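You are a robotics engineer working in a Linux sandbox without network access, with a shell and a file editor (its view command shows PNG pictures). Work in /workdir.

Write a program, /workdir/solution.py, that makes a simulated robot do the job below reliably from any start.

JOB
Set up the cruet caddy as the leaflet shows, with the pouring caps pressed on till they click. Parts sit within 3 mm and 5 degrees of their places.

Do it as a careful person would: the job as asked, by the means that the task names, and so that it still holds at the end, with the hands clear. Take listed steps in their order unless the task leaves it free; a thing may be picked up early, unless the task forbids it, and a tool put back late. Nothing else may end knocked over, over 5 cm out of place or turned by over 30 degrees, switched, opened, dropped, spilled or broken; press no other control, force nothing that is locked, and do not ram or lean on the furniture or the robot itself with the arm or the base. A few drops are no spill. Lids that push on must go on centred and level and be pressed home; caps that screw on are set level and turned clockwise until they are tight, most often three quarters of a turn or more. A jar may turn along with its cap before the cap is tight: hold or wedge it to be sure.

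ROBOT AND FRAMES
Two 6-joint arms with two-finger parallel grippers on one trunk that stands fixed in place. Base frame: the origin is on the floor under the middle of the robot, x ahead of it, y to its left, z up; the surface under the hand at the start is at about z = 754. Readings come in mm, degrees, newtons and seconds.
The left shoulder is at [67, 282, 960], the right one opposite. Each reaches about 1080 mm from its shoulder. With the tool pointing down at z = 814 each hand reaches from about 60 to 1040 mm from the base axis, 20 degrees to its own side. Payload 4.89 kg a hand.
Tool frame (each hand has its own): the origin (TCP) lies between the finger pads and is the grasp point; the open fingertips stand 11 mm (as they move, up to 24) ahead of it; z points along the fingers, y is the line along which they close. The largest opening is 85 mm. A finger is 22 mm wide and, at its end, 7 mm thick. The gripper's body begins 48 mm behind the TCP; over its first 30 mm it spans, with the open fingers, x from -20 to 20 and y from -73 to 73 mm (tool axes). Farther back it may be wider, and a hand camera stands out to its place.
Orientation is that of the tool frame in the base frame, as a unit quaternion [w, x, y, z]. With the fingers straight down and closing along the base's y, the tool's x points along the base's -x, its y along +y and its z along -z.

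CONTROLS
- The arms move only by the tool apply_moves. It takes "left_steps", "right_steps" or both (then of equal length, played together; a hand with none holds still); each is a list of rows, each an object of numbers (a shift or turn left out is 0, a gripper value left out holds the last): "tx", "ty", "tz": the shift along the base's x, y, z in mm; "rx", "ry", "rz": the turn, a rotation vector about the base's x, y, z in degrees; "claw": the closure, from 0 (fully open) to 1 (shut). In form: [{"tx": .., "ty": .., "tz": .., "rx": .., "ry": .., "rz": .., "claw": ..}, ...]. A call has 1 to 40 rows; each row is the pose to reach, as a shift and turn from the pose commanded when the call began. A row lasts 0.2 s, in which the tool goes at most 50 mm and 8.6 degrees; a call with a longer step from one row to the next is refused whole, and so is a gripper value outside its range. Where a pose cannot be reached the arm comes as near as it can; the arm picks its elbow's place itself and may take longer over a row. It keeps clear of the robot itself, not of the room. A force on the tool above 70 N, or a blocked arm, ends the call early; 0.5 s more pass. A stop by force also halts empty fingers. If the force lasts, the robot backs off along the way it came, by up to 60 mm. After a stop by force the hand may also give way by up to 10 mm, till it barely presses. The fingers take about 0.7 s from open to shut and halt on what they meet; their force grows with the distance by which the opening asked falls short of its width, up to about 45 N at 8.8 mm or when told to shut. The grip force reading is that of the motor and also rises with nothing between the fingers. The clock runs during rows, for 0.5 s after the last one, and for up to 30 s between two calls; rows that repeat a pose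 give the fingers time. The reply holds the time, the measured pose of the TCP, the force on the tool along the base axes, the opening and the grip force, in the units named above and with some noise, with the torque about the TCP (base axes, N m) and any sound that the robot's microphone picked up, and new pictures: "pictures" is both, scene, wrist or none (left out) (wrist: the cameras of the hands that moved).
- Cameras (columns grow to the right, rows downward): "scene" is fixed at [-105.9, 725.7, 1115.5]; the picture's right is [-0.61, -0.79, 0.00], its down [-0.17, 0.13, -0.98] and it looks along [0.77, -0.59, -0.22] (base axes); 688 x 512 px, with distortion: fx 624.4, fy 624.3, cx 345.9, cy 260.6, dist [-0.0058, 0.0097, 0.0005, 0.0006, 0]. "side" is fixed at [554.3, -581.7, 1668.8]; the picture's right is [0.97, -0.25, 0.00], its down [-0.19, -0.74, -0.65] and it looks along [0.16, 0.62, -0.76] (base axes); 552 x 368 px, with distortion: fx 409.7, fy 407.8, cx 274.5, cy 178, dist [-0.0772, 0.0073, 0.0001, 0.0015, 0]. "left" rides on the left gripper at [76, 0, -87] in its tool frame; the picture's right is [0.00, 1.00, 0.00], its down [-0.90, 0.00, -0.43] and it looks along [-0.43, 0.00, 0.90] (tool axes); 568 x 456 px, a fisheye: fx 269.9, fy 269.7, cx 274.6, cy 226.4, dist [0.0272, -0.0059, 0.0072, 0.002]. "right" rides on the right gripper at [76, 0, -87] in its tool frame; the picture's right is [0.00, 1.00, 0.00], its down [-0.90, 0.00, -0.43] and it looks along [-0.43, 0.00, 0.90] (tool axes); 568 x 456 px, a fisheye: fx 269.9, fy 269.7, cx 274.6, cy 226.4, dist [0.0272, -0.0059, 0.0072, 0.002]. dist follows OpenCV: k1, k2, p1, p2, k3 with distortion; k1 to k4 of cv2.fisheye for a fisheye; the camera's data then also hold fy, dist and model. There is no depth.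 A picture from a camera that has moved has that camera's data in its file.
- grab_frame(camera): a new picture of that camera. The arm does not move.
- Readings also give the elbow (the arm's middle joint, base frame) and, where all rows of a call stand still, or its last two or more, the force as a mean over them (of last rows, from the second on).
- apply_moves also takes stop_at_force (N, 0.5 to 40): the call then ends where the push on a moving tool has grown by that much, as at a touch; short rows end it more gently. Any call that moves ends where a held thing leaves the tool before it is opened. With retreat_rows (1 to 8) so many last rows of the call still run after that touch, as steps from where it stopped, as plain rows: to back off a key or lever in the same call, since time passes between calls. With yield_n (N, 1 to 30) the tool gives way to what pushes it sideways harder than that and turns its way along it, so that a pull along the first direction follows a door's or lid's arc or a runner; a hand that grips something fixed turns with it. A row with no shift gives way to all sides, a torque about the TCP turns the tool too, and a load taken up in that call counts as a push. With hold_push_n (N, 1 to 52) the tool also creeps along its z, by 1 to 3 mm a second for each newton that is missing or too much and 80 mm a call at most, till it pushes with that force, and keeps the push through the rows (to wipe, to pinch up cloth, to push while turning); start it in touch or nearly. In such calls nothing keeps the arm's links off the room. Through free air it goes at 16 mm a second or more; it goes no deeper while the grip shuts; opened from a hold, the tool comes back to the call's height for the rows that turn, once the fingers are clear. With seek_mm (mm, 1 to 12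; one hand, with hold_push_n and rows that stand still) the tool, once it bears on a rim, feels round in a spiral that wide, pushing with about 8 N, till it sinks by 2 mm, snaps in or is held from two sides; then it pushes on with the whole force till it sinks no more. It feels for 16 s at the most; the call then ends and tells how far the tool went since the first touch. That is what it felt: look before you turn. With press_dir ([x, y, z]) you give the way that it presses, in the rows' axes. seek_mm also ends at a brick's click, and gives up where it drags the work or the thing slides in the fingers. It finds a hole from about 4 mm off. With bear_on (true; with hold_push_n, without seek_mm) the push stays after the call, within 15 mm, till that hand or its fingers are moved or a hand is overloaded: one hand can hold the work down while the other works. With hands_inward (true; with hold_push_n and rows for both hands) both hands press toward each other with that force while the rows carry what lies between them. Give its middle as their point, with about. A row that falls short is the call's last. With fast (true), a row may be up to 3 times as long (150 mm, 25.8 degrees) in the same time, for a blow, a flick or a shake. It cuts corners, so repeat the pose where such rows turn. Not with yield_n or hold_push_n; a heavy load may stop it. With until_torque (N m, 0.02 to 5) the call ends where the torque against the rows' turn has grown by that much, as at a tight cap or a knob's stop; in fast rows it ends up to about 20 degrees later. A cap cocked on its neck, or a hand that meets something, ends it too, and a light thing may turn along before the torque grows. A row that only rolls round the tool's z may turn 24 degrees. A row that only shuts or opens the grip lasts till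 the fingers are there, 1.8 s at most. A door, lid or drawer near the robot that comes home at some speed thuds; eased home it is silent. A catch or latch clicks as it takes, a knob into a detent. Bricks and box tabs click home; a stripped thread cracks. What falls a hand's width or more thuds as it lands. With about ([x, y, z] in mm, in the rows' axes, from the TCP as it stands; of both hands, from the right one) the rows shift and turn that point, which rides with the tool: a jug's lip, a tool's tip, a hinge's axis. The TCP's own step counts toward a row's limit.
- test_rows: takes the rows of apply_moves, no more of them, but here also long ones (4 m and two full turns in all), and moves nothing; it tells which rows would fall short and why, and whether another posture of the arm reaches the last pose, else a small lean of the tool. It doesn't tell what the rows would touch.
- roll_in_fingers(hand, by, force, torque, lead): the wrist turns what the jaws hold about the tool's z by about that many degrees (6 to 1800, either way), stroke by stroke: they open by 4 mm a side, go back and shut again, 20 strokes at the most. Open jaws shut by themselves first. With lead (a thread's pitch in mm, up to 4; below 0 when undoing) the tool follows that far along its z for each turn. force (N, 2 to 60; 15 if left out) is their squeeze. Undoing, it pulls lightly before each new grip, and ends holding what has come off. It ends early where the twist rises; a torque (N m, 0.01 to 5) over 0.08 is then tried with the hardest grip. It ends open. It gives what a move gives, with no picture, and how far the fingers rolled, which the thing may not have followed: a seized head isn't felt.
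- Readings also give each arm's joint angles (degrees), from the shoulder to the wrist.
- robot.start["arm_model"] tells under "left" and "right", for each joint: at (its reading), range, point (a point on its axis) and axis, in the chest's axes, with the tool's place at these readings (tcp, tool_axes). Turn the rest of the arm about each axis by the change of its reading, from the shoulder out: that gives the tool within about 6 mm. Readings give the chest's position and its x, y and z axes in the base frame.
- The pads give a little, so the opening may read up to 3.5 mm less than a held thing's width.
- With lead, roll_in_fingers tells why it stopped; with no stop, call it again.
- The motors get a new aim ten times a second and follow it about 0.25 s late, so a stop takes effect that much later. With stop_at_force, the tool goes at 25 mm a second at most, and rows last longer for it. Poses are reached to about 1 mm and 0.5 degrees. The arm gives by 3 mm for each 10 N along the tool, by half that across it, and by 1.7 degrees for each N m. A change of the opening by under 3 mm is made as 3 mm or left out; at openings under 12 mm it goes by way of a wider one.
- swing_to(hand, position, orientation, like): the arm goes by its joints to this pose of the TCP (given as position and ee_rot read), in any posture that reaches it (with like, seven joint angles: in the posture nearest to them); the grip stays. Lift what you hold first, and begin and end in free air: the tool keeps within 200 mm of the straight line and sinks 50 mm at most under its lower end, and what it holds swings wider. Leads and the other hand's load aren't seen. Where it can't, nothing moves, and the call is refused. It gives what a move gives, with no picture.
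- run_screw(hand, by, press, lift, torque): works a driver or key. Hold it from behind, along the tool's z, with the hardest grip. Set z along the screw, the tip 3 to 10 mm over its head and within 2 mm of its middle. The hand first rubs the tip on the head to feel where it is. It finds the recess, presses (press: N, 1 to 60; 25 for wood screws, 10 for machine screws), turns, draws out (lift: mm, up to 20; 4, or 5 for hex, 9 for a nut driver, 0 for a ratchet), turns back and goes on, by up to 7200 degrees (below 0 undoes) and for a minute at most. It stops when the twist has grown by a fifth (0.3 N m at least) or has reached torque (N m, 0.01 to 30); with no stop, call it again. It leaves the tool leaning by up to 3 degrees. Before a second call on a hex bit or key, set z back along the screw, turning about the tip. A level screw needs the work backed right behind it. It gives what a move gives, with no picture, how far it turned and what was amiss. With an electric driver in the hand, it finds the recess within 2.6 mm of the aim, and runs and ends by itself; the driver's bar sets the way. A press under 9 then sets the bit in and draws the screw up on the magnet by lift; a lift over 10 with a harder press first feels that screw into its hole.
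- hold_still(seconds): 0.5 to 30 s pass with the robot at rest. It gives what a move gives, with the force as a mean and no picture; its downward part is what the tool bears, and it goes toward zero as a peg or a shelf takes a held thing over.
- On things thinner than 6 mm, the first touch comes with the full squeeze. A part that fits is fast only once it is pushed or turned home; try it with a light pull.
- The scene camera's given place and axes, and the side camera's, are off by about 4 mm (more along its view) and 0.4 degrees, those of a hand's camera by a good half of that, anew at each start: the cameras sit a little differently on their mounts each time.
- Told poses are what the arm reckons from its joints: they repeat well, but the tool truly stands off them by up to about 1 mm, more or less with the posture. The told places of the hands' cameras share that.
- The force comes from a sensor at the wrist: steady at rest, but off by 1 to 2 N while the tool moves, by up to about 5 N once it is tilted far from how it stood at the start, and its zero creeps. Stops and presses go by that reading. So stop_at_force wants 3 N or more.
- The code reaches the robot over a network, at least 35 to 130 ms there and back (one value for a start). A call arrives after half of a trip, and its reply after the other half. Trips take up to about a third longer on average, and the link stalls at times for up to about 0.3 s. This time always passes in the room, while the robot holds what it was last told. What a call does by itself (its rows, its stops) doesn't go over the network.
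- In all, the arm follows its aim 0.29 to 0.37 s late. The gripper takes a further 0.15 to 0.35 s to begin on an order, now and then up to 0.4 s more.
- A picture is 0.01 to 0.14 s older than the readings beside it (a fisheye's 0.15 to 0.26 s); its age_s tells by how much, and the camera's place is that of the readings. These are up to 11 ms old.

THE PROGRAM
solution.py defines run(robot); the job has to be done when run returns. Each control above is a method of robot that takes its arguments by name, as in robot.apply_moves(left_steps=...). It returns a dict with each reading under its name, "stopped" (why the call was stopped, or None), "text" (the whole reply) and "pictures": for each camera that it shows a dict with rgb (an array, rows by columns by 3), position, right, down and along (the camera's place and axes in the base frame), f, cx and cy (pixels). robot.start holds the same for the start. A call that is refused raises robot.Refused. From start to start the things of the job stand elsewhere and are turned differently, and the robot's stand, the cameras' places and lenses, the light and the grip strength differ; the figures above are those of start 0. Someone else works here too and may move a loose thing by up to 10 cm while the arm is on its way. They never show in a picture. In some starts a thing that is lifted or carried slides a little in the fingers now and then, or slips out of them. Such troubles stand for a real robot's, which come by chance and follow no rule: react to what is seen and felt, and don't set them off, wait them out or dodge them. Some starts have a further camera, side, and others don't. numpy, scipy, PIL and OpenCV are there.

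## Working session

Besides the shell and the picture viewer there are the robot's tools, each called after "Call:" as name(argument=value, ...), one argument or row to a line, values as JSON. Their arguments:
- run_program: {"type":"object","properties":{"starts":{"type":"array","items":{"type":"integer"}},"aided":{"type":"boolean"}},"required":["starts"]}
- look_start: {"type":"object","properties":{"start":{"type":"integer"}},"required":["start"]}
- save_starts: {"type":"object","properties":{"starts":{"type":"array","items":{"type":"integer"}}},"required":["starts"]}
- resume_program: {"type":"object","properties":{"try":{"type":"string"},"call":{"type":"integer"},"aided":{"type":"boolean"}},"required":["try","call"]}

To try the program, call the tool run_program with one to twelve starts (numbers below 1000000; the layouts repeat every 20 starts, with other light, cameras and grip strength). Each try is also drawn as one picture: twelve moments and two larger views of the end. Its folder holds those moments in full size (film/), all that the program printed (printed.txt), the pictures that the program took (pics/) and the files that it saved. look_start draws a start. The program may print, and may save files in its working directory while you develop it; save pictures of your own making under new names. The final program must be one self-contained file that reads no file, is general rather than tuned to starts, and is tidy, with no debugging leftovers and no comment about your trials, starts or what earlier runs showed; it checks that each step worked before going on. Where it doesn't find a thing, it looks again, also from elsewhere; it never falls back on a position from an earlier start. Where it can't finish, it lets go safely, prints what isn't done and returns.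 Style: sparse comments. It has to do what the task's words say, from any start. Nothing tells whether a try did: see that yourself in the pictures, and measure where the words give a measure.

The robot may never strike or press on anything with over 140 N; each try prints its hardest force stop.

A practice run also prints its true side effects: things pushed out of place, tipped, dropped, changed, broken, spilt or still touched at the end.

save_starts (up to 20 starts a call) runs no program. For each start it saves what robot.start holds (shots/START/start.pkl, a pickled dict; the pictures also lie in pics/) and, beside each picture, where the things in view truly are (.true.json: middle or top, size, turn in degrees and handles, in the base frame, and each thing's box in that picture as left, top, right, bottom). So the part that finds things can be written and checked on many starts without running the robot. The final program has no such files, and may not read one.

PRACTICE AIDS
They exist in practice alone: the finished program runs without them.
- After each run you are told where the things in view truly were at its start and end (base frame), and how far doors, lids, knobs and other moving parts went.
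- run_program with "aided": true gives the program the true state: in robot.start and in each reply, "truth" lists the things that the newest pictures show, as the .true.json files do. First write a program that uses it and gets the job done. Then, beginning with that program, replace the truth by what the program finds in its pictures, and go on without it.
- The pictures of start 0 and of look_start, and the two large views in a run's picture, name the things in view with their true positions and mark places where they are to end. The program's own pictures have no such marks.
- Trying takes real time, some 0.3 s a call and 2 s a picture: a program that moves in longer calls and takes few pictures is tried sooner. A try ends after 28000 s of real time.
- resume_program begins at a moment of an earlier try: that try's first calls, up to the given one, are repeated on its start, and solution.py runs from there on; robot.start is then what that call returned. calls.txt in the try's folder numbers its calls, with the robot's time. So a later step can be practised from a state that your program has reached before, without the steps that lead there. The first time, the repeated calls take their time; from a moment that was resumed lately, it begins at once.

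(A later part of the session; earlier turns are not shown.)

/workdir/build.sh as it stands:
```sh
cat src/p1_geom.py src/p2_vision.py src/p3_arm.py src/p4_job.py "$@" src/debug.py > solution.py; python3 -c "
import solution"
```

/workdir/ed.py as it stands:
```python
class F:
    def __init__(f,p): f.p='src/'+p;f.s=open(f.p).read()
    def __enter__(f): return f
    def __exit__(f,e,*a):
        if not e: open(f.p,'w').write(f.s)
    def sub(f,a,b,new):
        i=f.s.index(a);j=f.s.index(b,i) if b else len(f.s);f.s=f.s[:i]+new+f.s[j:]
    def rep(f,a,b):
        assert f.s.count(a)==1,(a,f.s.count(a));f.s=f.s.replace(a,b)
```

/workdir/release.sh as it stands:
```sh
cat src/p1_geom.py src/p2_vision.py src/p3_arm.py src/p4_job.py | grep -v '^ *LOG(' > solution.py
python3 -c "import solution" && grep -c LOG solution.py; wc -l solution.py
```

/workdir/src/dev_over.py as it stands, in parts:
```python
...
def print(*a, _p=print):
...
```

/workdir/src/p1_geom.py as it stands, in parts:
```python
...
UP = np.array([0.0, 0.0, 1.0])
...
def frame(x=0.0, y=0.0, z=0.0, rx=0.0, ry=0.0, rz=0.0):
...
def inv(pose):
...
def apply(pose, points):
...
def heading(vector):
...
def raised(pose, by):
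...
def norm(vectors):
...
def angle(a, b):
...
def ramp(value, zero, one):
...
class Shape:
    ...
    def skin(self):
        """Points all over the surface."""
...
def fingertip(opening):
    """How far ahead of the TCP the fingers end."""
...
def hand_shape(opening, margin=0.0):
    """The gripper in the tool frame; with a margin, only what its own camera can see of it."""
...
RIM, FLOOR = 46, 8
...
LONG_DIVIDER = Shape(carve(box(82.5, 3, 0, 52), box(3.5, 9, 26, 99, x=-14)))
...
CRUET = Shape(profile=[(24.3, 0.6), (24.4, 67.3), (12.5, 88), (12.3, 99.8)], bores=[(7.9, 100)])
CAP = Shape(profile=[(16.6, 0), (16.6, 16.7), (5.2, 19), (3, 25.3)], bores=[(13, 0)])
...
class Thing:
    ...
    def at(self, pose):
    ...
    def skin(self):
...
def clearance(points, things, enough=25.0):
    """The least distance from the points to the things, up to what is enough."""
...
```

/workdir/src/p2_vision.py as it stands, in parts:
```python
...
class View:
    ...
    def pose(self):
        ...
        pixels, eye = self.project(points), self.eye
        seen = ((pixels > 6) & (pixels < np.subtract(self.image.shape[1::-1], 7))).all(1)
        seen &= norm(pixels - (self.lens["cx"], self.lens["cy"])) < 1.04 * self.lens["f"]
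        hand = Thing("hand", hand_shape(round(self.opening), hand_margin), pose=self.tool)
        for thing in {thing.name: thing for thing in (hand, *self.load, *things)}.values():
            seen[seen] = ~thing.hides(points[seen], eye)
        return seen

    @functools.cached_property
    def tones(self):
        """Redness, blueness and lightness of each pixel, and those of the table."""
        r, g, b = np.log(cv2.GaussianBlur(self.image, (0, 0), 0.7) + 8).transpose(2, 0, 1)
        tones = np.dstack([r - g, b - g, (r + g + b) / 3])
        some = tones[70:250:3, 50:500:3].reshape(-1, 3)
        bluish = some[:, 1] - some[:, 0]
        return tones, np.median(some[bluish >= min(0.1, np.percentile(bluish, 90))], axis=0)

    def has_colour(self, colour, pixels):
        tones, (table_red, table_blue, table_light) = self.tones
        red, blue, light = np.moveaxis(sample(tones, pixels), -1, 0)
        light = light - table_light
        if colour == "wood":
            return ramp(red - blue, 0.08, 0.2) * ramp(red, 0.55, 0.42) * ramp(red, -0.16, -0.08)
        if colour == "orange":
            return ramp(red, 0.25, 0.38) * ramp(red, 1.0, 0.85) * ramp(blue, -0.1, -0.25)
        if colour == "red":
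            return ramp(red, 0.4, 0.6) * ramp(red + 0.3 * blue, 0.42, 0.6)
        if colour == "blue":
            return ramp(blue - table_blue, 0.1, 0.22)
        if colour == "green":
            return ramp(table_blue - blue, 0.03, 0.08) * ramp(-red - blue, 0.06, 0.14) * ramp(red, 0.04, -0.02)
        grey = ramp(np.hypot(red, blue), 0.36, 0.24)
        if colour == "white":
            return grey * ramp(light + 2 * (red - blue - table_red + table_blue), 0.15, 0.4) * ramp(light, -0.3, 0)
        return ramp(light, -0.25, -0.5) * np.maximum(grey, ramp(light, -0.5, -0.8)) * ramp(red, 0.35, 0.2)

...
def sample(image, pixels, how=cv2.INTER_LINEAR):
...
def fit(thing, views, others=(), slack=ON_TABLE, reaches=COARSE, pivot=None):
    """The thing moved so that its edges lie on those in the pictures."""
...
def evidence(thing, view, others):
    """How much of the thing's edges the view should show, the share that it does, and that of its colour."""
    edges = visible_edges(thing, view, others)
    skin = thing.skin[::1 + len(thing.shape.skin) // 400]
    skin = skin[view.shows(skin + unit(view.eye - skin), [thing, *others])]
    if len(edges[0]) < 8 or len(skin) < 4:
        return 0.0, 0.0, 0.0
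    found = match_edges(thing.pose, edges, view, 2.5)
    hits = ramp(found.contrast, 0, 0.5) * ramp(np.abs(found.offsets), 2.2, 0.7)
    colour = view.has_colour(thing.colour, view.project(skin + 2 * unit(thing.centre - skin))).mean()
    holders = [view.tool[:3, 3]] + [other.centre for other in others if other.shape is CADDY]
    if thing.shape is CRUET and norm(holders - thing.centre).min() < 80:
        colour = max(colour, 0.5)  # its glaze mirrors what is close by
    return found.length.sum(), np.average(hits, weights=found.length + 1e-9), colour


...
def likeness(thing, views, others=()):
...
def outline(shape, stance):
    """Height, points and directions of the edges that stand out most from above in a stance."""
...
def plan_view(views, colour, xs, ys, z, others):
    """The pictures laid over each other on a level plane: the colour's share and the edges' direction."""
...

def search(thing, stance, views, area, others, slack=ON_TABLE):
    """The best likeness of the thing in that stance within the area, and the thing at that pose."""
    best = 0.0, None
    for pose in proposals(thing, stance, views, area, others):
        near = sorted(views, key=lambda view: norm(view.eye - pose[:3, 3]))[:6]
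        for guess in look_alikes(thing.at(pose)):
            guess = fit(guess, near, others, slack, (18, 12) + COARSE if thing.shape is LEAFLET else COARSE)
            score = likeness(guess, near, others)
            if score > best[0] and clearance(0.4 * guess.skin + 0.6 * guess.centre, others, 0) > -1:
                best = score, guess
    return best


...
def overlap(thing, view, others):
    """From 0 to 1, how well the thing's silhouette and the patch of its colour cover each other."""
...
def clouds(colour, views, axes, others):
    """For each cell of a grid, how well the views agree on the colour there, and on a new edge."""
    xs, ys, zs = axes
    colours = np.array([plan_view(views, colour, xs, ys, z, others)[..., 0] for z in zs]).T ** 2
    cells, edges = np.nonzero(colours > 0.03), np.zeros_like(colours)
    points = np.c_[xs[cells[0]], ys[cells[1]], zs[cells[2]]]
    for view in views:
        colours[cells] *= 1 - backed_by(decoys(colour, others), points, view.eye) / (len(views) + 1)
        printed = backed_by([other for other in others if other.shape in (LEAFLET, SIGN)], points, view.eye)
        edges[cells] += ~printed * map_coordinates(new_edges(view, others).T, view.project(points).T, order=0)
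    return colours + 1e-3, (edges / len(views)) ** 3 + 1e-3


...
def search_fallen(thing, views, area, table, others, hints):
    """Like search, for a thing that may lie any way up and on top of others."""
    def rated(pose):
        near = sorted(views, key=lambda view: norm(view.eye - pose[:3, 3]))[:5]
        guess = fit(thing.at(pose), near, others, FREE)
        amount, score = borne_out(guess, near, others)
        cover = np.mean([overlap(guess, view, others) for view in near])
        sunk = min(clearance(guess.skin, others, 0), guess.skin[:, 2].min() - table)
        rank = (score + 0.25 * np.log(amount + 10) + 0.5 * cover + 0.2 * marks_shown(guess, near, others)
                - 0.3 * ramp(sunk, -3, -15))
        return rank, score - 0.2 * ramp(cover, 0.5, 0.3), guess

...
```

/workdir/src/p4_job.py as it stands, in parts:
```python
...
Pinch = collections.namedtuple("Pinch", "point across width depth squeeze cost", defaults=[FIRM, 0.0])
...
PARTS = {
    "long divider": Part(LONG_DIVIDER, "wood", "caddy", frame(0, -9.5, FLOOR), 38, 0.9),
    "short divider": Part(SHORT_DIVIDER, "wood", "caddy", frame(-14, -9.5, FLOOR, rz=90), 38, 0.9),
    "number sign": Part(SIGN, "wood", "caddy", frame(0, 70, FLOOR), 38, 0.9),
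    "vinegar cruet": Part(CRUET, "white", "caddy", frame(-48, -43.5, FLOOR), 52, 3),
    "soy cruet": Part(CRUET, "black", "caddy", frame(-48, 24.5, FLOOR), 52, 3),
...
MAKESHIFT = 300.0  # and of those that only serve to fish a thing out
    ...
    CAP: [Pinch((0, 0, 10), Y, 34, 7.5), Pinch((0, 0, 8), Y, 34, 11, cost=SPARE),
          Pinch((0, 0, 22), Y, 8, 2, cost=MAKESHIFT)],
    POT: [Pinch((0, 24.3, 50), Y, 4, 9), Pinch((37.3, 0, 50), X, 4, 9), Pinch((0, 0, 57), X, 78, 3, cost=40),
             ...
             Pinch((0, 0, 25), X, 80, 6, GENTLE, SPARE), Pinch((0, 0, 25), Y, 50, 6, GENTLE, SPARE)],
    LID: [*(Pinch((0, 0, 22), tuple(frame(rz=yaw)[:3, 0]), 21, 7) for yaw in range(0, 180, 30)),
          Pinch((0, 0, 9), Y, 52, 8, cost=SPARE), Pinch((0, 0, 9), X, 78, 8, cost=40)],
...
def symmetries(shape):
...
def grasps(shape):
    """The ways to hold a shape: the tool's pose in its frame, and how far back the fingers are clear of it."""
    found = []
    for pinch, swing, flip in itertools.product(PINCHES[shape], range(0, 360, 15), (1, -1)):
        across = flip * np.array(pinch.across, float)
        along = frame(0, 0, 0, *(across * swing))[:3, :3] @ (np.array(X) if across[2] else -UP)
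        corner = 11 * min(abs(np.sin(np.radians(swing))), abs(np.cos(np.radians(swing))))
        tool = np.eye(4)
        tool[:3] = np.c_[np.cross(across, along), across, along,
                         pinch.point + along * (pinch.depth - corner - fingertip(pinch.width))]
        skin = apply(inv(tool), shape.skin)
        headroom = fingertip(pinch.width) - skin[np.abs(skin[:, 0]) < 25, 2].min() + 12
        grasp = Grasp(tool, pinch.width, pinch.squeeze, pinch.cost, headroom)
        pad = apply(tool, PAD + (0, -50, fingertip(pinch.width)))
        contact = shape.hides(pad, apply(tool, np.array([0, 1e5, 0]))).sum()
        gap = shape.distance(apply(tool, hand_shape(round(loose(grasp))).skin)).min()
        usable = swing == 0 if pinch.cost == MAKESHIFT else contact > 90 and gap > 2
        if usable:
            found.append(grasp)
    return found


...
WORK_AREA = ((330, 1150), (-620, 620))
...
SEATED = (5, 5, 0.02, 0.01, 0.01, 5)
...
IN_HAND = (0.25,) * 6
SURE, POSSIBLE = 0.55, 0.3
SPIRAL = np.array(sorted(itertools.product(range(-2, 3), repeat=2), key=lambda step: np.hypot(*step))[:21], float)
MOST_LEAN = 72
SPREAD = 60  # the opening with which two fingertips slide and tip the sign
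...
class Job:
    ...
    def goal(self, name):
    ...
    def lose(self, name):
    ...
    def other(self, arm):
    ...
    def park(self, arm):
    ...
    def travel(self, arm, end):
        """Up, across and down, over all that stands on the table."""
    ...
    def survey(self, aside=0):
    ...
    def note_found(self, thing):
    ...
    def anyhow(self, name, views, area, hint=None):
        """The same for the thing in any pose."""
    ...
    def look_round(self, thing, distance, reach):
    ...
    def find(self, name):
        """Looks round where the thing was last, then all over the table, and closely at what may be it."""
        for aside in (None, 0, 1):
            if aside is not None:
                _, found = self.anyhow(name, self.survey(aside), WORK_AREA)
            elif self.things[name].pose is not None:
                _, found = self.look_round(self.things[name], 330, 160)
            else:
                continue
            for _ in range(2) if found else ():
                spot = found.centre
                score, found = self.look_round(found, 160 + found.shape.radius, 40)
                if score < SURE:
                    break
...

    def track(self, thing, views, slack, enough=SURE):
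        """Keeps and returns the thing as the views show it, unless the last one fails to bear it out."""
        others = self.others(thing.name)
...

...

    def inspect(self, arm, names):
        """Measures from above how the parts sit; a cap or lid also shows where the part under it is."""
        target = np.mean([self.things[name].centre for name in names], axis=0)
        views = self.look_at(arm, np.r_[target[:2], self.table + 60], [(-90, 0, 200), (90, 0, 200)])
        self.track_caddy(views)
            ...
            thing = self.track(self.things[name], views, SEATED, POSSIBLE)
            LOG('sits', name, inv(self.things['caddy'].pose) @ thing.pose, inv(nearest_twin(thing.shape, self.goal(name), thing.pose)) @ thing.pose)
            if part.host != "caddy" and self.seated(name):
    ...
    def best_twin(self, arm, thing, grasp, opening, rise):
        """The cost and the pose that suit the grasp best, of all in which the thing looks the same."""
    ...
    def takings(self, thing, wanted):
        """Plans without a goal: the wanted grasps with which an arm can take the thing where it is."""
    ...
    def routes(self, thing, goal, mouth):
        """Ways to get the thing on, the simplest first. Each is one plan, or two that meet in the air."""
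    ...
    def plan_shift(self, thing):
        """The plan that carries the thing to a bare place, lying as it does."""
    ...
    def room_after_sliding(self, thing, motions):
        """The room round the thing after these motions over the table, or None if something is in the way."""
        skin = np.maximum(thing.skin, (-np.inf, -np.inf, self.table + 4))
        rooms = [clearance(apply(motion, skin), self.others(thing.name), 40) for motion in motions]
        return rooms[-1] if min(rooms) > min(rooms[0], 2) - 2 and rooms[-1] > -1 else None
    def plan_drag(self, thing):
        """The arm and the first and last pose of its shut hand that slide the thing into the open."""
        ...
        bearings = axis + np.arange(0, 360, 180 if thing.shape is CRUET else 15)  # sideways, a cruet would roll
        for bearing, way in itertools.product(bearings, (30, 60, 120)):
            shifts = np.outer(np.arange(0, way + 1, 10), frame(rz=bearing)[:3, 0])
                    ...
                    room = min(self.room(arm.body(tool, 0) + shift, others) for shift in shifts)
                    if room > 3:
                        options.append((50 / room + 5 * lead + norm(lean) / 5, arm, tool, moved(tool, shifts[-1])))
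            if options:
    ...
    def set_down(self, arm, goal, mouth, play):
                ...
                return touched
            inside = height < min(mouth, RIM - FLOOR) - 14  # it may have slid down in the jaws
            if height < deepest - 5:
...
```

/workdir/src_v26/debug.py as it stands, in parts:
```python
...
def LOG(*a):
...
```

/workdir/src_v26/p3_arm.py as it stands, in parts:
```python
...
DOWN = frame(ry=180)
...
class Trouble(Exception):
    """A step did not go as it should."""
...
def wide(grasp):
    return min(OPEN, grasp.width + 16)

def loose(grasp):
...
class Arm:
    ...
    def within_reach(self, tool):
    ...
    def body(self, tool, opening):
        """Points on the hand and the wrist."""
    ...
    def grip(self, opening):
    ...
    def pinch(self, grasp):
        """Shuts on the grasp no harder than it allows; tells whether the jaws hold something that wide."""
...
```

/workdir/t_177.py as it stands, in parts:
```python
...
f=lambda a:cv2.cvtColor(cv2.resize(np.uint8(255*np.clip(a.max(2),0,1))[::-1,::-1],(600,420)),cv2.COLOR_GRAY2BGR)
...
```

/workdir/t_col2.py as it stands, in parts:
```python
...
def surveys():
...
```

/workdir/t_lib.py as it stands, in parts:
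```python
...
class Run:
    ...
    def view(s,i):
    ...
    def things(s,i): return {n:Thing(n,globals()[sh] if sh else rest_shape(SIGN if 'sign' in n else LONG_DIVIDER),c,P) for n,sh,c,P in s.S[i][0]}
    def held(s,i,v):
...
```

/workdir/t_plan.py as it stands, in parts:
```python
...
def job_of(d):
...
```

View /workdir/v/a.png

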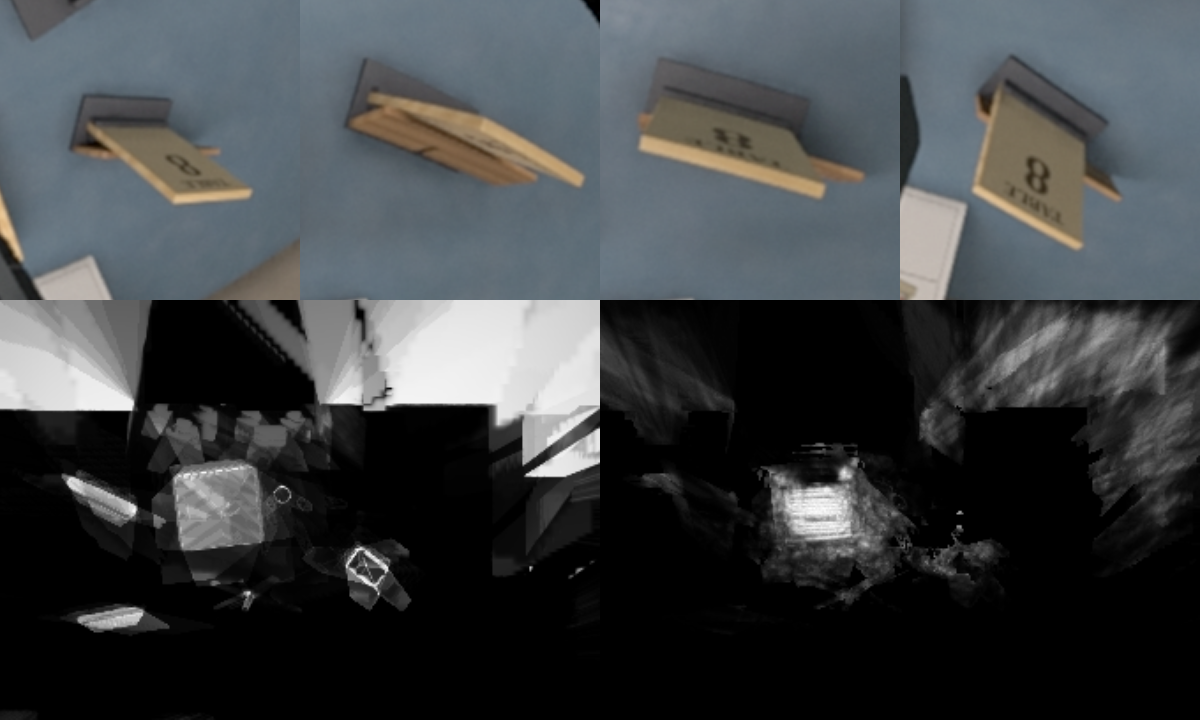

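```bash
cd /workdir; cat > e.py <<'E'
from ed import F
with F('p2_vision.py') as f:
    f.rep('''    def has_colour(self, colour, pixels):
''','''    @functools.cached_property
    def table_top(self):
        """A mask of the table with all that stands within its outline."""
        tones, table = self.tones
        bare = cv2.erode(np.uint8(norm((tones - table) / (0.08, 0.08, 0.6)) < 1), np.ones((7, 7)))
        return np.float32(cv2.fillConvexPoly(bare, cv2.convexHull(cv2.findNonZero(bare)), 1) if bare.any() else bare)

    def has_colour(self, colour, pixels):
        if colour == "table":
            return sample(self.table_top, pixels)
''')
    f.rep('''    if thing.shape is CRUET and norm(holders - thing.centre).min() < 80:
        colour = max(colour, 0.5)  # its glaze mirrors what is close by
''','''    if thing.shape is CRUET:  # its glaze mirrors what is close by
        colour = max(1.5 * colour, 0.5 * (norm(holders - thing.centre).min() < 80))
''')
    f.rep('''            if score > best[0] and clearance(0.4 * guess.skin + 0.6 * guess.centre, others, 0) > -1:
''','''            if score > best[0] and not buried(guess, others):
''')
    f.rep('''def search(thing,''','''def buried(thing, others):
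    """From 0 to 1, whether the core of the thing lies inside another."""
    return ramp(clearance(0.4 * thing.skin + 0.6 * thing.centre, others, 0), -1, -3)


def search(thing,''')
    f.rep('''    cells, edges = np.nonzero(colours > 0.03), np.zeros_like(colours)
''','''    backdrop = np.array([plan_view(views, "table", xs, ys, z, ())[..., 0] for z in zs[::4]]).T
    colours *= np.repeat(backdrop, 4, axis=2)[..., :len(zs)]
    cells, edges = np.nonzero(colours > 0.03), np.zeros_like(colours)
''')
    f.rep('''        cover = np.mean([overlap(guess''','''        score -= 0.4 * buried(guess, others)
        cover = np.mean([overlap(guess''')
E
python3 e.py; python3 - <<'E'
exec(open('t_177.py').read())
from t_col2 import surveys
ims=[]
for n,table,T,V in itertools.islice(surveys(),0,54,3):
    v=V[len(ims)%8];im=v.lens['rgb'][...,::-1].copy();c,_=cv2.findContours(np.uint8(v.table_top),0,1);cv2.drawContours(im,c,-1,(0,0,255),3);ims.append(cv2.resize(im,(200,160),interpolation=cv2.INTER_AREA))
a=cv2.imread('v/a.png')[300:]
cv2.imwrite('v/a.png',np.vstack([a]+[np.hstack(ims[k:k+6]) for k in (0,6,12)]))
E
```

```text
[159, 161, 163, 165, 168, 170, 172, 174]
```

View /workdir/v/a.png

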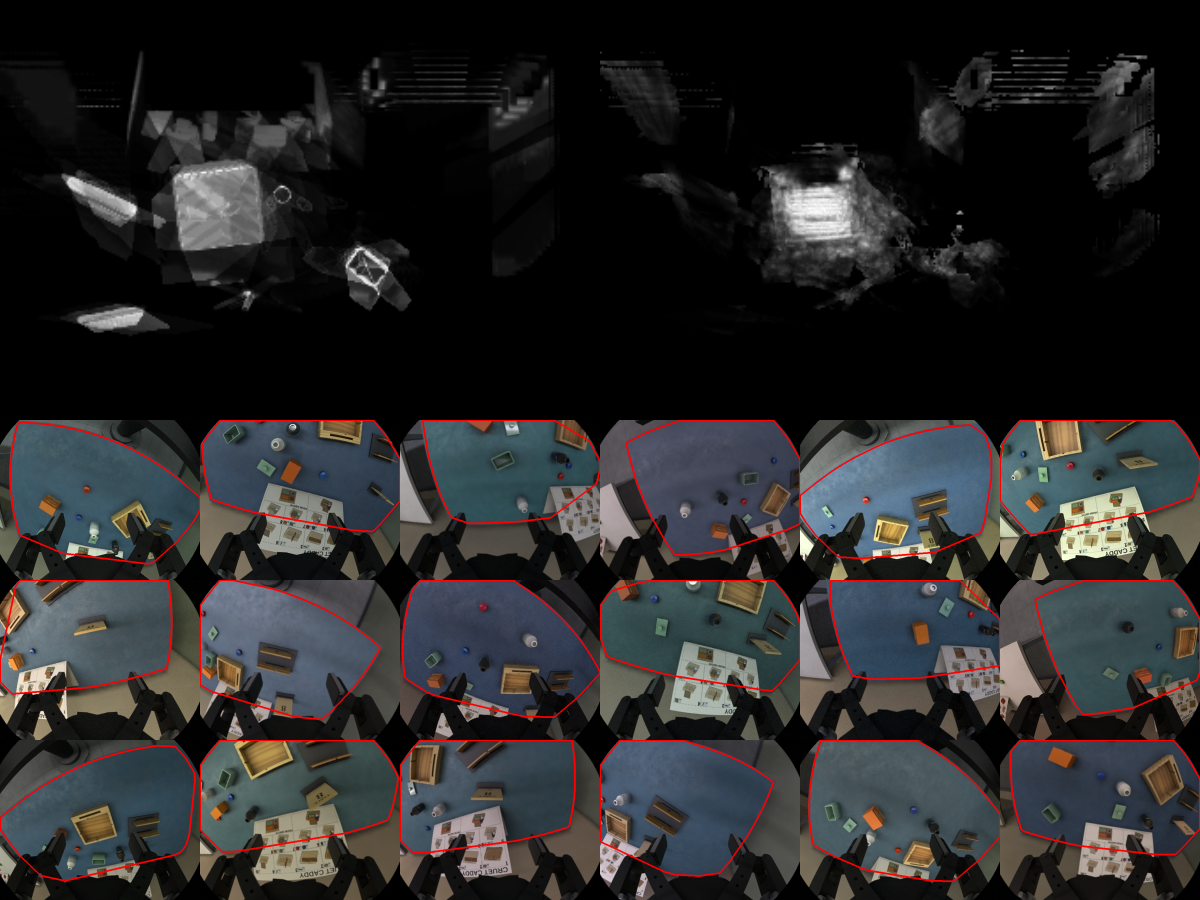

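```bash
cd /workdir; cat > t_wide.py <<'E'
import os;os.environ['OMP_NUM_THREADS']='1'
from t_col2 import *
W=((330,1150),(-620,620))
R=Run('029_start177');keys=[i for i in sorted(R.S) if 157<i<=174]
s,f=search_fallen(Thing('long divider',LONG_DIVIDER,'wood'),[R.view(i) for i in keys],W,R.table,list(R.things(keys[0]).values()),[]);print(177,s,f.centre,flush=True)
for k,(n,table,T,V) in enumerate(itertools.islice(surveys(),0,54,2)):
    name=['vinegar cruet','soy cruet','blue cap','red cap','short divider','chilli pot','pot lid','vinegar cruet','soy cruet'][k%9];t=T[name];t0=time.time()
    s,f=search_fallen(t,V,W,table,[o for o in T.values() if o is not t],[]);print(n,name,'%.2f err %.0f t %.0f'%(s,norm(f.centre-t.centre),time.time()-t0),flush=True)
E
(python3 t_wide.py > wide.txt 2>&1 &)
cat > e.py <<'E'
from ed import F
with F('p4_job.py') as f:
    f.sub("        for aside in (None, 0, 1):\n","    def track(self",'''        best = POSSIBLE, None
        for aside in (None, 0, (-1) ** self.tries[name]):
            if aside is not None:
                _, found = self.anyhow(name, self.survey(aside), WORK_AREA)
            elif self.things[name].pose is not None:
                _, found = self.look_round(self.things[name], 330, 160)
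            else:
                continue
            best = max(best, self.look_closely(found), key=first)
            if best[0] > SURE_OF.get(self.things[name].colour, SURE):
                break
        if not best[1]:
            raise Trouble(f"the {name} is nowhere to be seen")
        self.note_found(best[1])

    def look_closely(self, guess):
        for _ in range(2):
            if guess:
                spot = guess.centre
                score, guess = self.look_round(guess, 160 + guess.shape.radius, 40)
                if score < POSSIBLE or norm(guess.centre - spot) < 80:
                    return score, guess
        return 0.0, None

''')
    f.rep('''SURE, POSSIBLE = 0.55, 0.3
''','''SURE, POSSIBLE = 0.55, 0.3
SURE_OF = {"wood": 0.75, "black": 0.5}  # the caddy's grain can pass for a plate
''')
    f.rep('''[(-90, 0, 200), (90, 0, 200)])''','''[(-90, 0, 200), (0, 15, 210), (90, 0, 200)])''')
    f.rep('''            LOG('sits', name,''','''            if not self.at_height(thing, views):
                raise self.lose(name)
            LOG('sits', name,''')
    f.rep('''    def inspect(self''','''    def at_height(self, thing, views):
        """Whether the views show the thing at this height rather than caught on an edge above it."""
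        others = self.others(thing.name)
        higher = (fit(thing.at(raised(thing.pose, up)), views, others, SEATED) for up in (-FLOOR, 9, 18, 26, 38))
        higher = list(higher); LOG('height', thing.name, likeness(thing, views, others), [likeness(guess, views, others) for guess in higher])
        return likeness(thing, views, others) + 0.05 > max(likeness(guess, views, others) for guess in higher)

    def inspect(self''')
    f.rep("        higher = list(higher); LOG('height'","        LOG('height'")
    f.rep("higher = (fit(thing.at(raised(thing.pose, up)), views, others, SEATED) for up in (-FLOOR, 9, 18, 26, 38))","higher = [fit(thing.at(raised(thing.pose, up)), views, others, SEATED) for up in (-FLOOR, 9, 18, 26, 38)]")
    f.s=f.s.replace("higher","rivals")
    f.rep("rather than caught on an edge above it.","rather than caught on an edge or down on the table.")
    f.rep("RIM - FLOOR) - 14 ","RIM - FLOOR) - 19 ")
E
python3 e.py
cat t_plan.py | head -40; cat rp.py
```

```text
import sys,pickle,time,glob
import solution as S
from solution import *
from multiprocessing import Pool
cv2.setNumThreads(1)
CASES=[('long divider',dict(rx=90)),('short divider',dict(rx=90)),('soy cruet',dict(rx=90)),('red cap',dict(rx=143)),('red cap',dict(rx=90)),('chilli pot',dict(rx=90)),('chilli pot',dict(ry=90)),('chilli pot',dict(rx=180)),('wipes carton',dict(rx=90)),('wipes carton',dict(ry=90)),('wipes carton',dict(rx=180)),('pot lid',dict(rx=180)),('pot lid',dict(rx=134)),('pot lid',dict(ry=150))]
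if sys.argv[1:]: CASES=[CASES[int(a)] for a in sys.argv[1:]]
def job_of(d):
    st,c,table=pickle.load(open(d+'/state.pkl','rb'))
    class R: start=pickle.load(open(d+'/rec.pkl','rb'))[0]
    j=Job(R);j.table=table;i=min(i for i in st if len(st[i][0])>12)
    for n,sh,c,P in st[i][0]: j.things[n]=Thing(n,getattr(S,sh) if sh else rest_shape(SIGN if 'sign' in n else LONG_DIVIDER),c,P)
    j.lost=set();return j
def one(case):
    name,st=case;o=[];rng=np.random.default_rng(1)
    for d in sorted(glob.glob('runs/011_*'))[::2]+['runs/011_start77']:
        j=job_of(d);th=j.things[name]
        for n in PARTS:
            if n==name: break
            j.things[n]=j.things[n].at(j.goal(n))
        while True:
            c=th.centre+rng.uniform(0,.5)*(j.goal(name)[:3,3]-th.centre)+rng.normal(0,50,3)
            f=th.at(frame(*c,rz=rng.uniform(0,360))@frame(**st)@frame(*-th.shape.centre));f=f.at(raised(f.pose,j.table-f.skin[:,2].min()))
            if clearance(f.skin,j.others(name))>0: break
        j.things[name]=f;t=time.time()
        r=next((r for r in j.routes(f,j.goal(name),PARTS[name].mouth) if r[0].cost<np.inf),None)
        o.append(('--' if not r else 'DH'[len(r)-1]+'%d/%d/%d'%(r[0].cost,angle((r[0].start@r[0].grasp.tool)[:3,2],-UP),angle((r[-1].goal@r[-1].grasp.tool)[:3,2],-UP)))+' %.0fs'%(time.time()-t))
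    return '%s %s: '%case+', '.join(o)
if __name__=="__main__":
    for x in Pool(2).imap(one,CASES): print(x,flush=True)
"""Replays a recorded run with its own solution.py and keeps the program's beliefs at each picture."""
import sys,pickle,os,numpy as np,cv2
cv2.setNumThreads(1)
def replay(d):
    if os.path.exists(d+'/state.pkl'): return pickle.load(open(d+'/state.pkl','rb'))
    s,rec=pickle.load(open(d+'/rec.pkl','rb'));rec=rec[:int(os.environ.get("UPTO",9999))];G={};exec(open(d+'/solution.py').read(),G)
    nm={id(v):k for k,v in G.items() if isinstance(v,G['Shape'])}
    pack=lambda t:(t.name,nm.get(id(t.shape)),t.colour,t.pose)
    S={}
    class R:
        start=s;Refused=KeyError;i=0
        def apply_moves(self,**k):
            r=dict(rec[R.i][2]);R.i+=1
            if r.get('pictures'):
                r['pictures']={h:dict(p,rgb=cv2.imdecode(p['rgb'],1)) for h,p in r['pictures'].items()}
                S[R.i]=([pack(t) for t in job.others()],{a.name:a.held and pack(a.held) for a in job.arms})
            return r
    job=G['Job'](R())
    try: job.work()
    except IndexError: pass
    out=S,{a.name:(a.camera.fix,a.camera.zoom,a.camera.mounts) for a in job.arms},job.table
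    pickle.dump(out,open(d+'/state.pkl','wb'));return out
if __name__=='__main__':
    for d in sys.argv[1:]: replay(d)
```

```bash
cd /workdir; sh build.sh; cat > t_capin.py <<'E'
import os;os.environ['OMP_NUM_THREADS']='1'
from t_plan import *
D=sorted(glob.glob('runs/027_*'));J=[job_of(d) for d in D]
def case(k):
    rng=np.random.default_rng(k);j=J[k%12];name='red cap';th=j.things[name]
    for n in list(PARTS)[:6]: j.things[n]=j.things[n].at(j.goal(n))
    tilt=[143,90,143,0,143][k%5]
    while True:
        c=j.goal(['chilli pot','wipes carton'][rng.integers(2)])@frame(*rng.uniform(-1,1,2)*(32,20))
        f=th.at(c@frame(rz=rng.uniform(0,360))@frame(rx=tilt)@frame(*-th.shape.centre));f=f.at(raised(f.pose,j.table+8.3-f.skin[:,2].min()))
        if clearance(f.skin,j.others(name))>-1: break
    j.things[name]=f;return j,f,tilt
if __name__=='__main__':
  for k in map(int,sys.argv[1:]) if sys.argv[1:] else range(40):
    j,f,tilt=case(k);r=None
    if not sys.argv[1:]:
        r=any(True for _ in j.takings(f,grasps(CAP))) and ('R' if any(r[0].cost<np.inf for r in j.routes(f,j.goal(f.name),10)) else 'S' if j.plan_shift(f).cost<np.inf else None)
    if not r:
        try: a,s,e=j.plan_drag(f);r='drag%s'%np.round(inv(j.things['caddy'].pose)[:2,:2]@(e-s)[:2,3])
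        except Trouble: r='NONE'
    sys.stdout.write('%d %d %s %s; '%(k,tilt,np.round(apply(inv(j.things['caddy'].pose),f.centre)[:2]),r));sys.stdout.flush()
E
timeout 560 python3 t_capin.py; echo; cat wide.txt
```

```text
0 143 [13. 39.] NONE; 1 90 [22. 21.] drag[29. -9.]; 2 143 [ 40. -34.] drag[ 18. -24.]; 3 0 [17. 37.] drag[ 24. -18.]; 4 143 [41. 20.] drag[-30.  -2.]; 5 143 [54. 25.] drag[-29.   9.]; 6 90 [ 24. -49.] drag[21. 21.]; 7 143 [59. 36.] drag[-28. -11.]; 8 0 [ 58. -48.] R; 9 143 [ 20. -39.] drag[30.  5.]; 10 143 [24. 28.] drag[ 26. -14.]; 11 90 [ 34. -39.] R; 12 143 [63. 12.] NONE; 13 0 [57. 37.] drag[-29.  -6.]; 14 143 [ 25. -35.] S; 15 143 [54. 18.] NONE; 16 90 [ 65. -37.] drag[-30.   1.]; 17 143 [12. 27.] drag[29.  7.]; 18 0 [48. 16.] R; 19 143 [61. 15.] drag[-30.   4.]; 20 143 [46. 22.] drag[-27.  12.]; 21 90 [ 41. -35.] drag[-30.  -1.]; 22 143 [  5. -41.] drag[ 28. -11.]; 23 0 [ 43. -58.] R; 24 143 [ 28. -41.] S; 25 143 [10. 14.] drag[19. 23.]; 26 90 [ 54. -42.] drag[-27.  13.]; 27 143 [ 25. -33.] drag[ 18. -24.]; 28 0 [59. 35.] drag[-28. -10.]; 29 143 [34. 25.] NONE; 30 143 [ 52. -29.] drag[-29.  -6.]; 31 90 [45.  6.] drag[-29.   6.]; 32 143 [39. 20.] drag[-25.  17.]; 33 0 [ 40. -49.] R; 34 143 [ 58. -54.] drag[-30.   3.]; 35 143 [28. 18.] drag[30. -4.]; 36 90 [ 27. -28.] drag[30. -3.]; 37 143 [22. 22.] drag[30. -4.]; 38 0 [ 18. -35.] R; 39 143 [39. 36.] drag[-27. -12.]; 
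177 0.8982378776502307 [767.86 446.58 789.67]
120 vinegar cruet 0.95 err 1 t 42
122 soy cruet 0.90 err 0 t 35
124 blue cap 0.95 err 0 t 31
126 red cap 0.93 err 0 t 40
128 short divider 0.95 err 0 t 35
130 chilli pot 0.80 err 1 t 43
132 pot lid 0.95 err 0 t 30
```

```bash
cd /workdir; cat > e.py <<'E'
from ed import F
with F('p4_job.py') as f:
    f.rep('''          Pinch((0, 0, 22), Y, 8, 2, cost=MAKESHIFT)],''','''          Pinch((0, 0, 22), Y, 8, 2, cost=MAKESHIFT), Pinch((0, 0, 8), frame(rx=28)[:3, 1], 37, 8, cost=MAKESHIFT)],''')
    f.rep('''        usable = swing == 0 if pinch.cost == MAKESHIFT else contact > 90 and gap > 2
        if usable:
''','''        if contact > 90 and gap > 2 or pinch.cost == MAKESHIFT and swing == 0:
''')
    f.rep("tuple(frame(rz=yaw)[:3, 0])","frame(rz=yaw)[:3, 0]")
E
python3 e.py; sh build.sh; timeout 570 python3 t_capin.py; echo; cat wide.txt | tail -21
```

```text
0 143 [13. 39.] NONE; 1 90 [22. 21.] drag[29. -9.]; 2 143 [ 40. -34.] R; 3 0 [17. 37.] drag[ 24. -18.]; 4 143 [41. 20.] drag[-30.  -2.]; 5 143 [54. 25.] drag[-29.   9.]; 6 90 [ 24. -49.] drag[21. 21.]; 7 143 [59. 36.] drag[-28. -11.]; 8 0 [ 58. -48.] R; 9 143 [ 20. -39.] drag[30.  5.]; 10 143 [24. 28.] drag[ 26. -14.]; 11 90 [ 34. -39.] R; 12 143 [63. 12.] R; 13 0 [57. 37.] drag[-29.  -6.]; 14 143 [ 25. -35.] R; 15 143 [54. 18.] NONE; 16 90 [ 65. -37.] drag[-30.   1.]; 17 143 [12. 27.] drag[29.  7.]; 18 0 [48. 16.] R; 19 143 [61. 15.] drag[-30.   4.]; 20 143 [46. 22.] drag[-27.  12.]; 21 90 [ 41. -35.] R; 22 143 [  5. -41.] drag[ 28. -11.]; 23 0 [ 43. -58.] R; 24 143 [ 28. -41.] R; 25 143 [10. 14.] drag[19. 23.]; 26 90 [ 54. -42.] drag[-27.  13.]; 27 143 [ 25. -33.] drag[ 18. -24.]; 28 0 [59. 35.] drag[-28. -10.]; 29 143 [34. 25.] NONE; 30 143 [ 52. -29.] R; 31 90 [45.  6.]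 drag[-29.   6.]; 32 143 [39. 20.] R; 33 0 [ 40. -49.] R; 34 143 [ 58. -54.] drag[-30.   3.]; 35 143 [28. 18.] R; 36 90 [ 27. -28.] drag[30. -3.]; 37 143 [22. 22.] drag[30. -4.]; 38 0 [ 18. -35.] R; 39 143 [39. 36.] R; 
177 0.8982378776502307 [767.86 446.58 789.67]
120 vinegar cruet 0.95 err 1 t 42
122 soy cruet 0.90 err 0 t 35
124 blue cap 0.95 err 0 t 31
126 red cap 0.93 err 0 t 40
128 short divider 0.95 err 0 t 35
130 chilli pot 0.80 err 1 t 43
132 pot lid 0.95 err 0 t 30
136 vinegar cruet 0.90 err 0 t 39
140 soy cruet 0.78 err 1 t 91
143 vinegar cruet 0.80 err 0 t 39
149 soy cruet 0.80 err 0 t 32
151 blue cap 0.94 err 1 t 34
153 red cap 0.96 err 0 t 27
155 short divider 0.96 err 1 t 32
157 chilli pot 0.85 err 1 t 39
```

```bash
cd /workdir; cat > t_why.py <<'E'
from t_capin import *
np.set_printoptions(precision=0,suppress=True)
for k in (29,4,10,15,0):
    j,f,tilt=case(k);O=j.others(f.name);C=inv(j.things['caddy'].pose);out=[]
    for g in grasps(CAP):
        for tw in symmetries(CAP):
            tool=f.pose@tw@g.tool
            if angle(tool[:3,2],-UP)<35:
                b=apply(tool,hand_shape(round(wide(g))).skin);r=[clearance(b,[o],12) for o in O]
                b=apply(tool,hand_shape(round(g.width+7)).skin);r2=[clearance(b,[o],12) for o in O]
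                out.append((round(min(r2),1),O[np.argmin(r2)].name,round(min(r),1),O[np.argmin(r)].name,g.width,round(angle(tool[:3,2],-UP)),round(heading((C@tool)[:3,1]))))
    out.sort(reverse=True);print(k,[' '.join(map(str,o)) for o in out[:6:2]])
    top=f.skin[f.skin[:,2]>f.skin[:,2].max()-2].mean(0);out=[]
    for arm,yaw,lean in itertools.product(j.arms,(0,90,-90),20*SPIRAL[:9]):
        tool=frame(*top,*lean)@frame(rz=yaw)@DOWN@frame(z=-fingertip(0)-3);b=arm.body(tool,0);r=[clearance(b,[o],12) for o in O];out.append((round(min(r),1),O[np.argmin(r)].name))
    print('   drag',apply(C,top),max(out))
E
python3 t_why.py
```

```text
29 ['-1.6 long divider -2.3 long divider 37 13 -148', '-2.3 number sign -2.3 number sign 37 6 32', '-2.3 long divider -2.4 long divider 37 35 -136']
   drag [39. 26. 41.] (12, 'long divider')
4 ['-2.1 long divider -2.1 long divider 37 22 -89', '-2.1 long divider -4.1 caddy 37 20 -20', '-2.2 caddy -4.8 caddy 37 13 -8']
   drag [36. 18. 41.] (np.float64(9.4), 'long divider')
10 ['1.7 short divider -2.5 short divider 37 17 -179', '-0.1 number sign -2.5 short divider 37 17 1', '-2.0 long divider -1.1 short divider 37 25 15']
   drag [19. 27. 41.] (12, 'long divider')
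15 ['-2.1 long divider -2.9 long divider 37 22 93', '-2.5 long divider -3.2 caddy 37 31 106', '-2.7 long divider -2.9 caddy 37 13 80']
   drag [56. 14. 41.] (np.float64(6.6), 'caddy')
0 ['-2.7 short divider -3.0 short divider 34 18 -10', '-2.9 short divider -2.7 short divider 34 18 -10', '-2.9 short divider -4.8 caddy 34 25 156']
   drag [12. 44. 41.] (np.float64(2.2), 'caddy')
```

```bash
cd /workdir; cat > e.py <<'E'
from ed import F
with F('p4_job.py') as f:
    f.rep("frame(rx=28)[:3, 1], 37, 8,","frame(rx=28)[:3, 1], 37, 6,")
    f.rep("itertools.product(bearings, (30, 60, 120))","itertools.product(bearings, (10, 20, 30, 60, 120))")
    f.rep("                    if room > 3:\n","                    if room > 1.5:\n")
with F('p3_arm.py') as f:
    f.rep("grasp.width + 16)","grasp.width + (9 if grasp.cost == MAKESHIFT else 16))")
E
python3 e.py; sh build.sh; timeout 570 python3 t_capin.py; echo; cat wide.txt | tail -12
```

```text
0 143 [13. 39.] drag[10. -0.]; 1 90 [22. 21.] drag[-19.  -4.]; 2 143 [ 40. -34.] R; 3 0 [17. 37.] drag[-12. -16.]; 4 143 [41. 20.] drag[-30.  -2.]; 5 143 [54. 25.] drag[-2. 10.]; 6 90 [ 24. -49.] drag[-14.  14.]; 7 143 [59. 36.] drag[-28. -11.]; 8 0 [ 58. -48.] R; 9 143 [ 20. -39.] R; 10 143 [24. 28.] R; 11 90 [ 34. -39.] R; 12 143 [63. 12.] drag[-27.  13.]; 13 0 [57. 37.] drag[-29.  -6.]; 14 143 [ 25. -35.] R; 15 143 [54. 18.] drag[-19.  -6.]; 16 90 [ 65. -37.] drag[-10.   3.]; 17 143 [12. 27.] drag[ 3. 10.]; 18 0 [48. 16.] R; 19 143 [61. 15.] drag[-30.  -3.]; 20 143 [46. 22.] drag[-15.  13.]; 21 90 [ 41. -35.] R; 22 143 [  5. -41.] drag[  2. -10.]; 23 0 [ 43. -58.] R; 24 143 [ 28. -41.] R; 25 143 [10. 14.] drag[-4.  9.]; 26 90 [ 54. -42.] drag[4. 9.]; 27 143 [ 25. -33.] drag[-12. -16.]; 28 0 [59. 35.] drag[-28. -10.]; 29 143 [34. 25.] drag[-1.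 10.]; 30 143 [ 52. -29.] drag[-29.  -6.]; 31 90 [45.  6.] drag[-29.   6.]; 32 143 [39. 20.] R; 33 0 [ 40. -49.] R; 34 143 [ 58. -54.] drag[-30.   3.]; 35 143 [28. 18.] R; 36 90 [ 27. -28.] R; 37 143 [22. 22.] drag[-10.  -1.]; 38 0 [ 18. -35.] R; 39 143 [39. 36.] R; 
149 soy cruet 0.80 err 0 t 32
151 blue cap 0.94 err 1 t 34
153 red cap 0.96 err 0 t 27
155 short divider 0.96 err 1 t 32
157 chilli pot 0.85 err 1 t 39
159 pot lid 0.95 err 0 t 42
161 vinegar cruet 0.82 err 0 t 35
163 soy cruet 0.84 err 0 t 40
165 vinegar cruet 0.92 err 0 t 38
167 soy cruet 0.75 err 4 t 113
169 blue cap 0.96 err 1 t 29
171 red cap 0.94 err 0 t 28
```

```bash
cd /workdir; cat > e.py <<'E'
from ed import F
with F('p4_job.py') as f:
    f.rep('''        skin = np.maximum(thing.skin, (-np.inf, -np.inf, self.table + 4))
''','''        in_caddy = abs(thing.skin[:, 2].min() - self.table - FLOOR) < 3
        skin = np.maximum(thing.skin, (-np.inf, -np.inf, self.table + (30 if in_caddy else 4)))
''')
E
python3 e.py; sh build.sh; timeout 570 python3 t_capin.py 0 1 3 4 5 6 7 12 13 15 16 17 19 20 22 25 26 27 29 31 37; echo; cat wide.txt | tail -4
cat > src/dev_cap.py <<'E'


_hover = Job.hover
_DROPPED = set()
def _drop_hover(self, arm, name, height):
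    rng = np.random.default_rng(int(self.table * 1000) + list(PARTS).index(name))
    if name in _DROPPED or name not in ('soy cruet', 'blue cap', 'red cap'):
        return _hover(self, arm, name, height)
    _DROPPED.add(name)
    _, goal = self.best_twin(arm, arm.held.at(self.goal(name)), arm.grasp, loose(arm.grasp), height)
    goal[:3, 3] = self.goal(['chilli pot', 'wipes carton'][rng.integers(2)])[:3, 3] + rng.uniform(-22, 22, 3)
    self.park(self.other(arm))
    self.travel(arm, arm.within_reach(raised(goal, self.table + 150 - goal[2, 3]) @ inv(arm.held.pose)))
    arm.grip(loose(arm.grasp))
    LOG('TROUBLE DROP')
    raise Trouble('drop')
Job.hover = _drop_hover
TRIES = 8
def print(*a, _p=print):
    if not str(a[0]).startswith('Trying'): _p(*a)
E
sh build.sh src/dev_cap.py
```

```text
167 soy cruet 0.75 err 4 t 113
169 blue cap 0.96 err 1 t 29
171 red cap 0.94 err 0 t 28
173 short divider 0.94 err 0 t 32Traceback (most recent call last):
  File "/workdir/t_capin.py", line 2, in <module>
    from t_plan import *
  File "/workdir/t_plan.py", line 7, in <module>
    if sys.argv[1:]: CASES=[CASES[int(a)] for a in sys.argv[1:]]
                            ~~~~~^^^^^^^^
IndexError: list index out of range
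```

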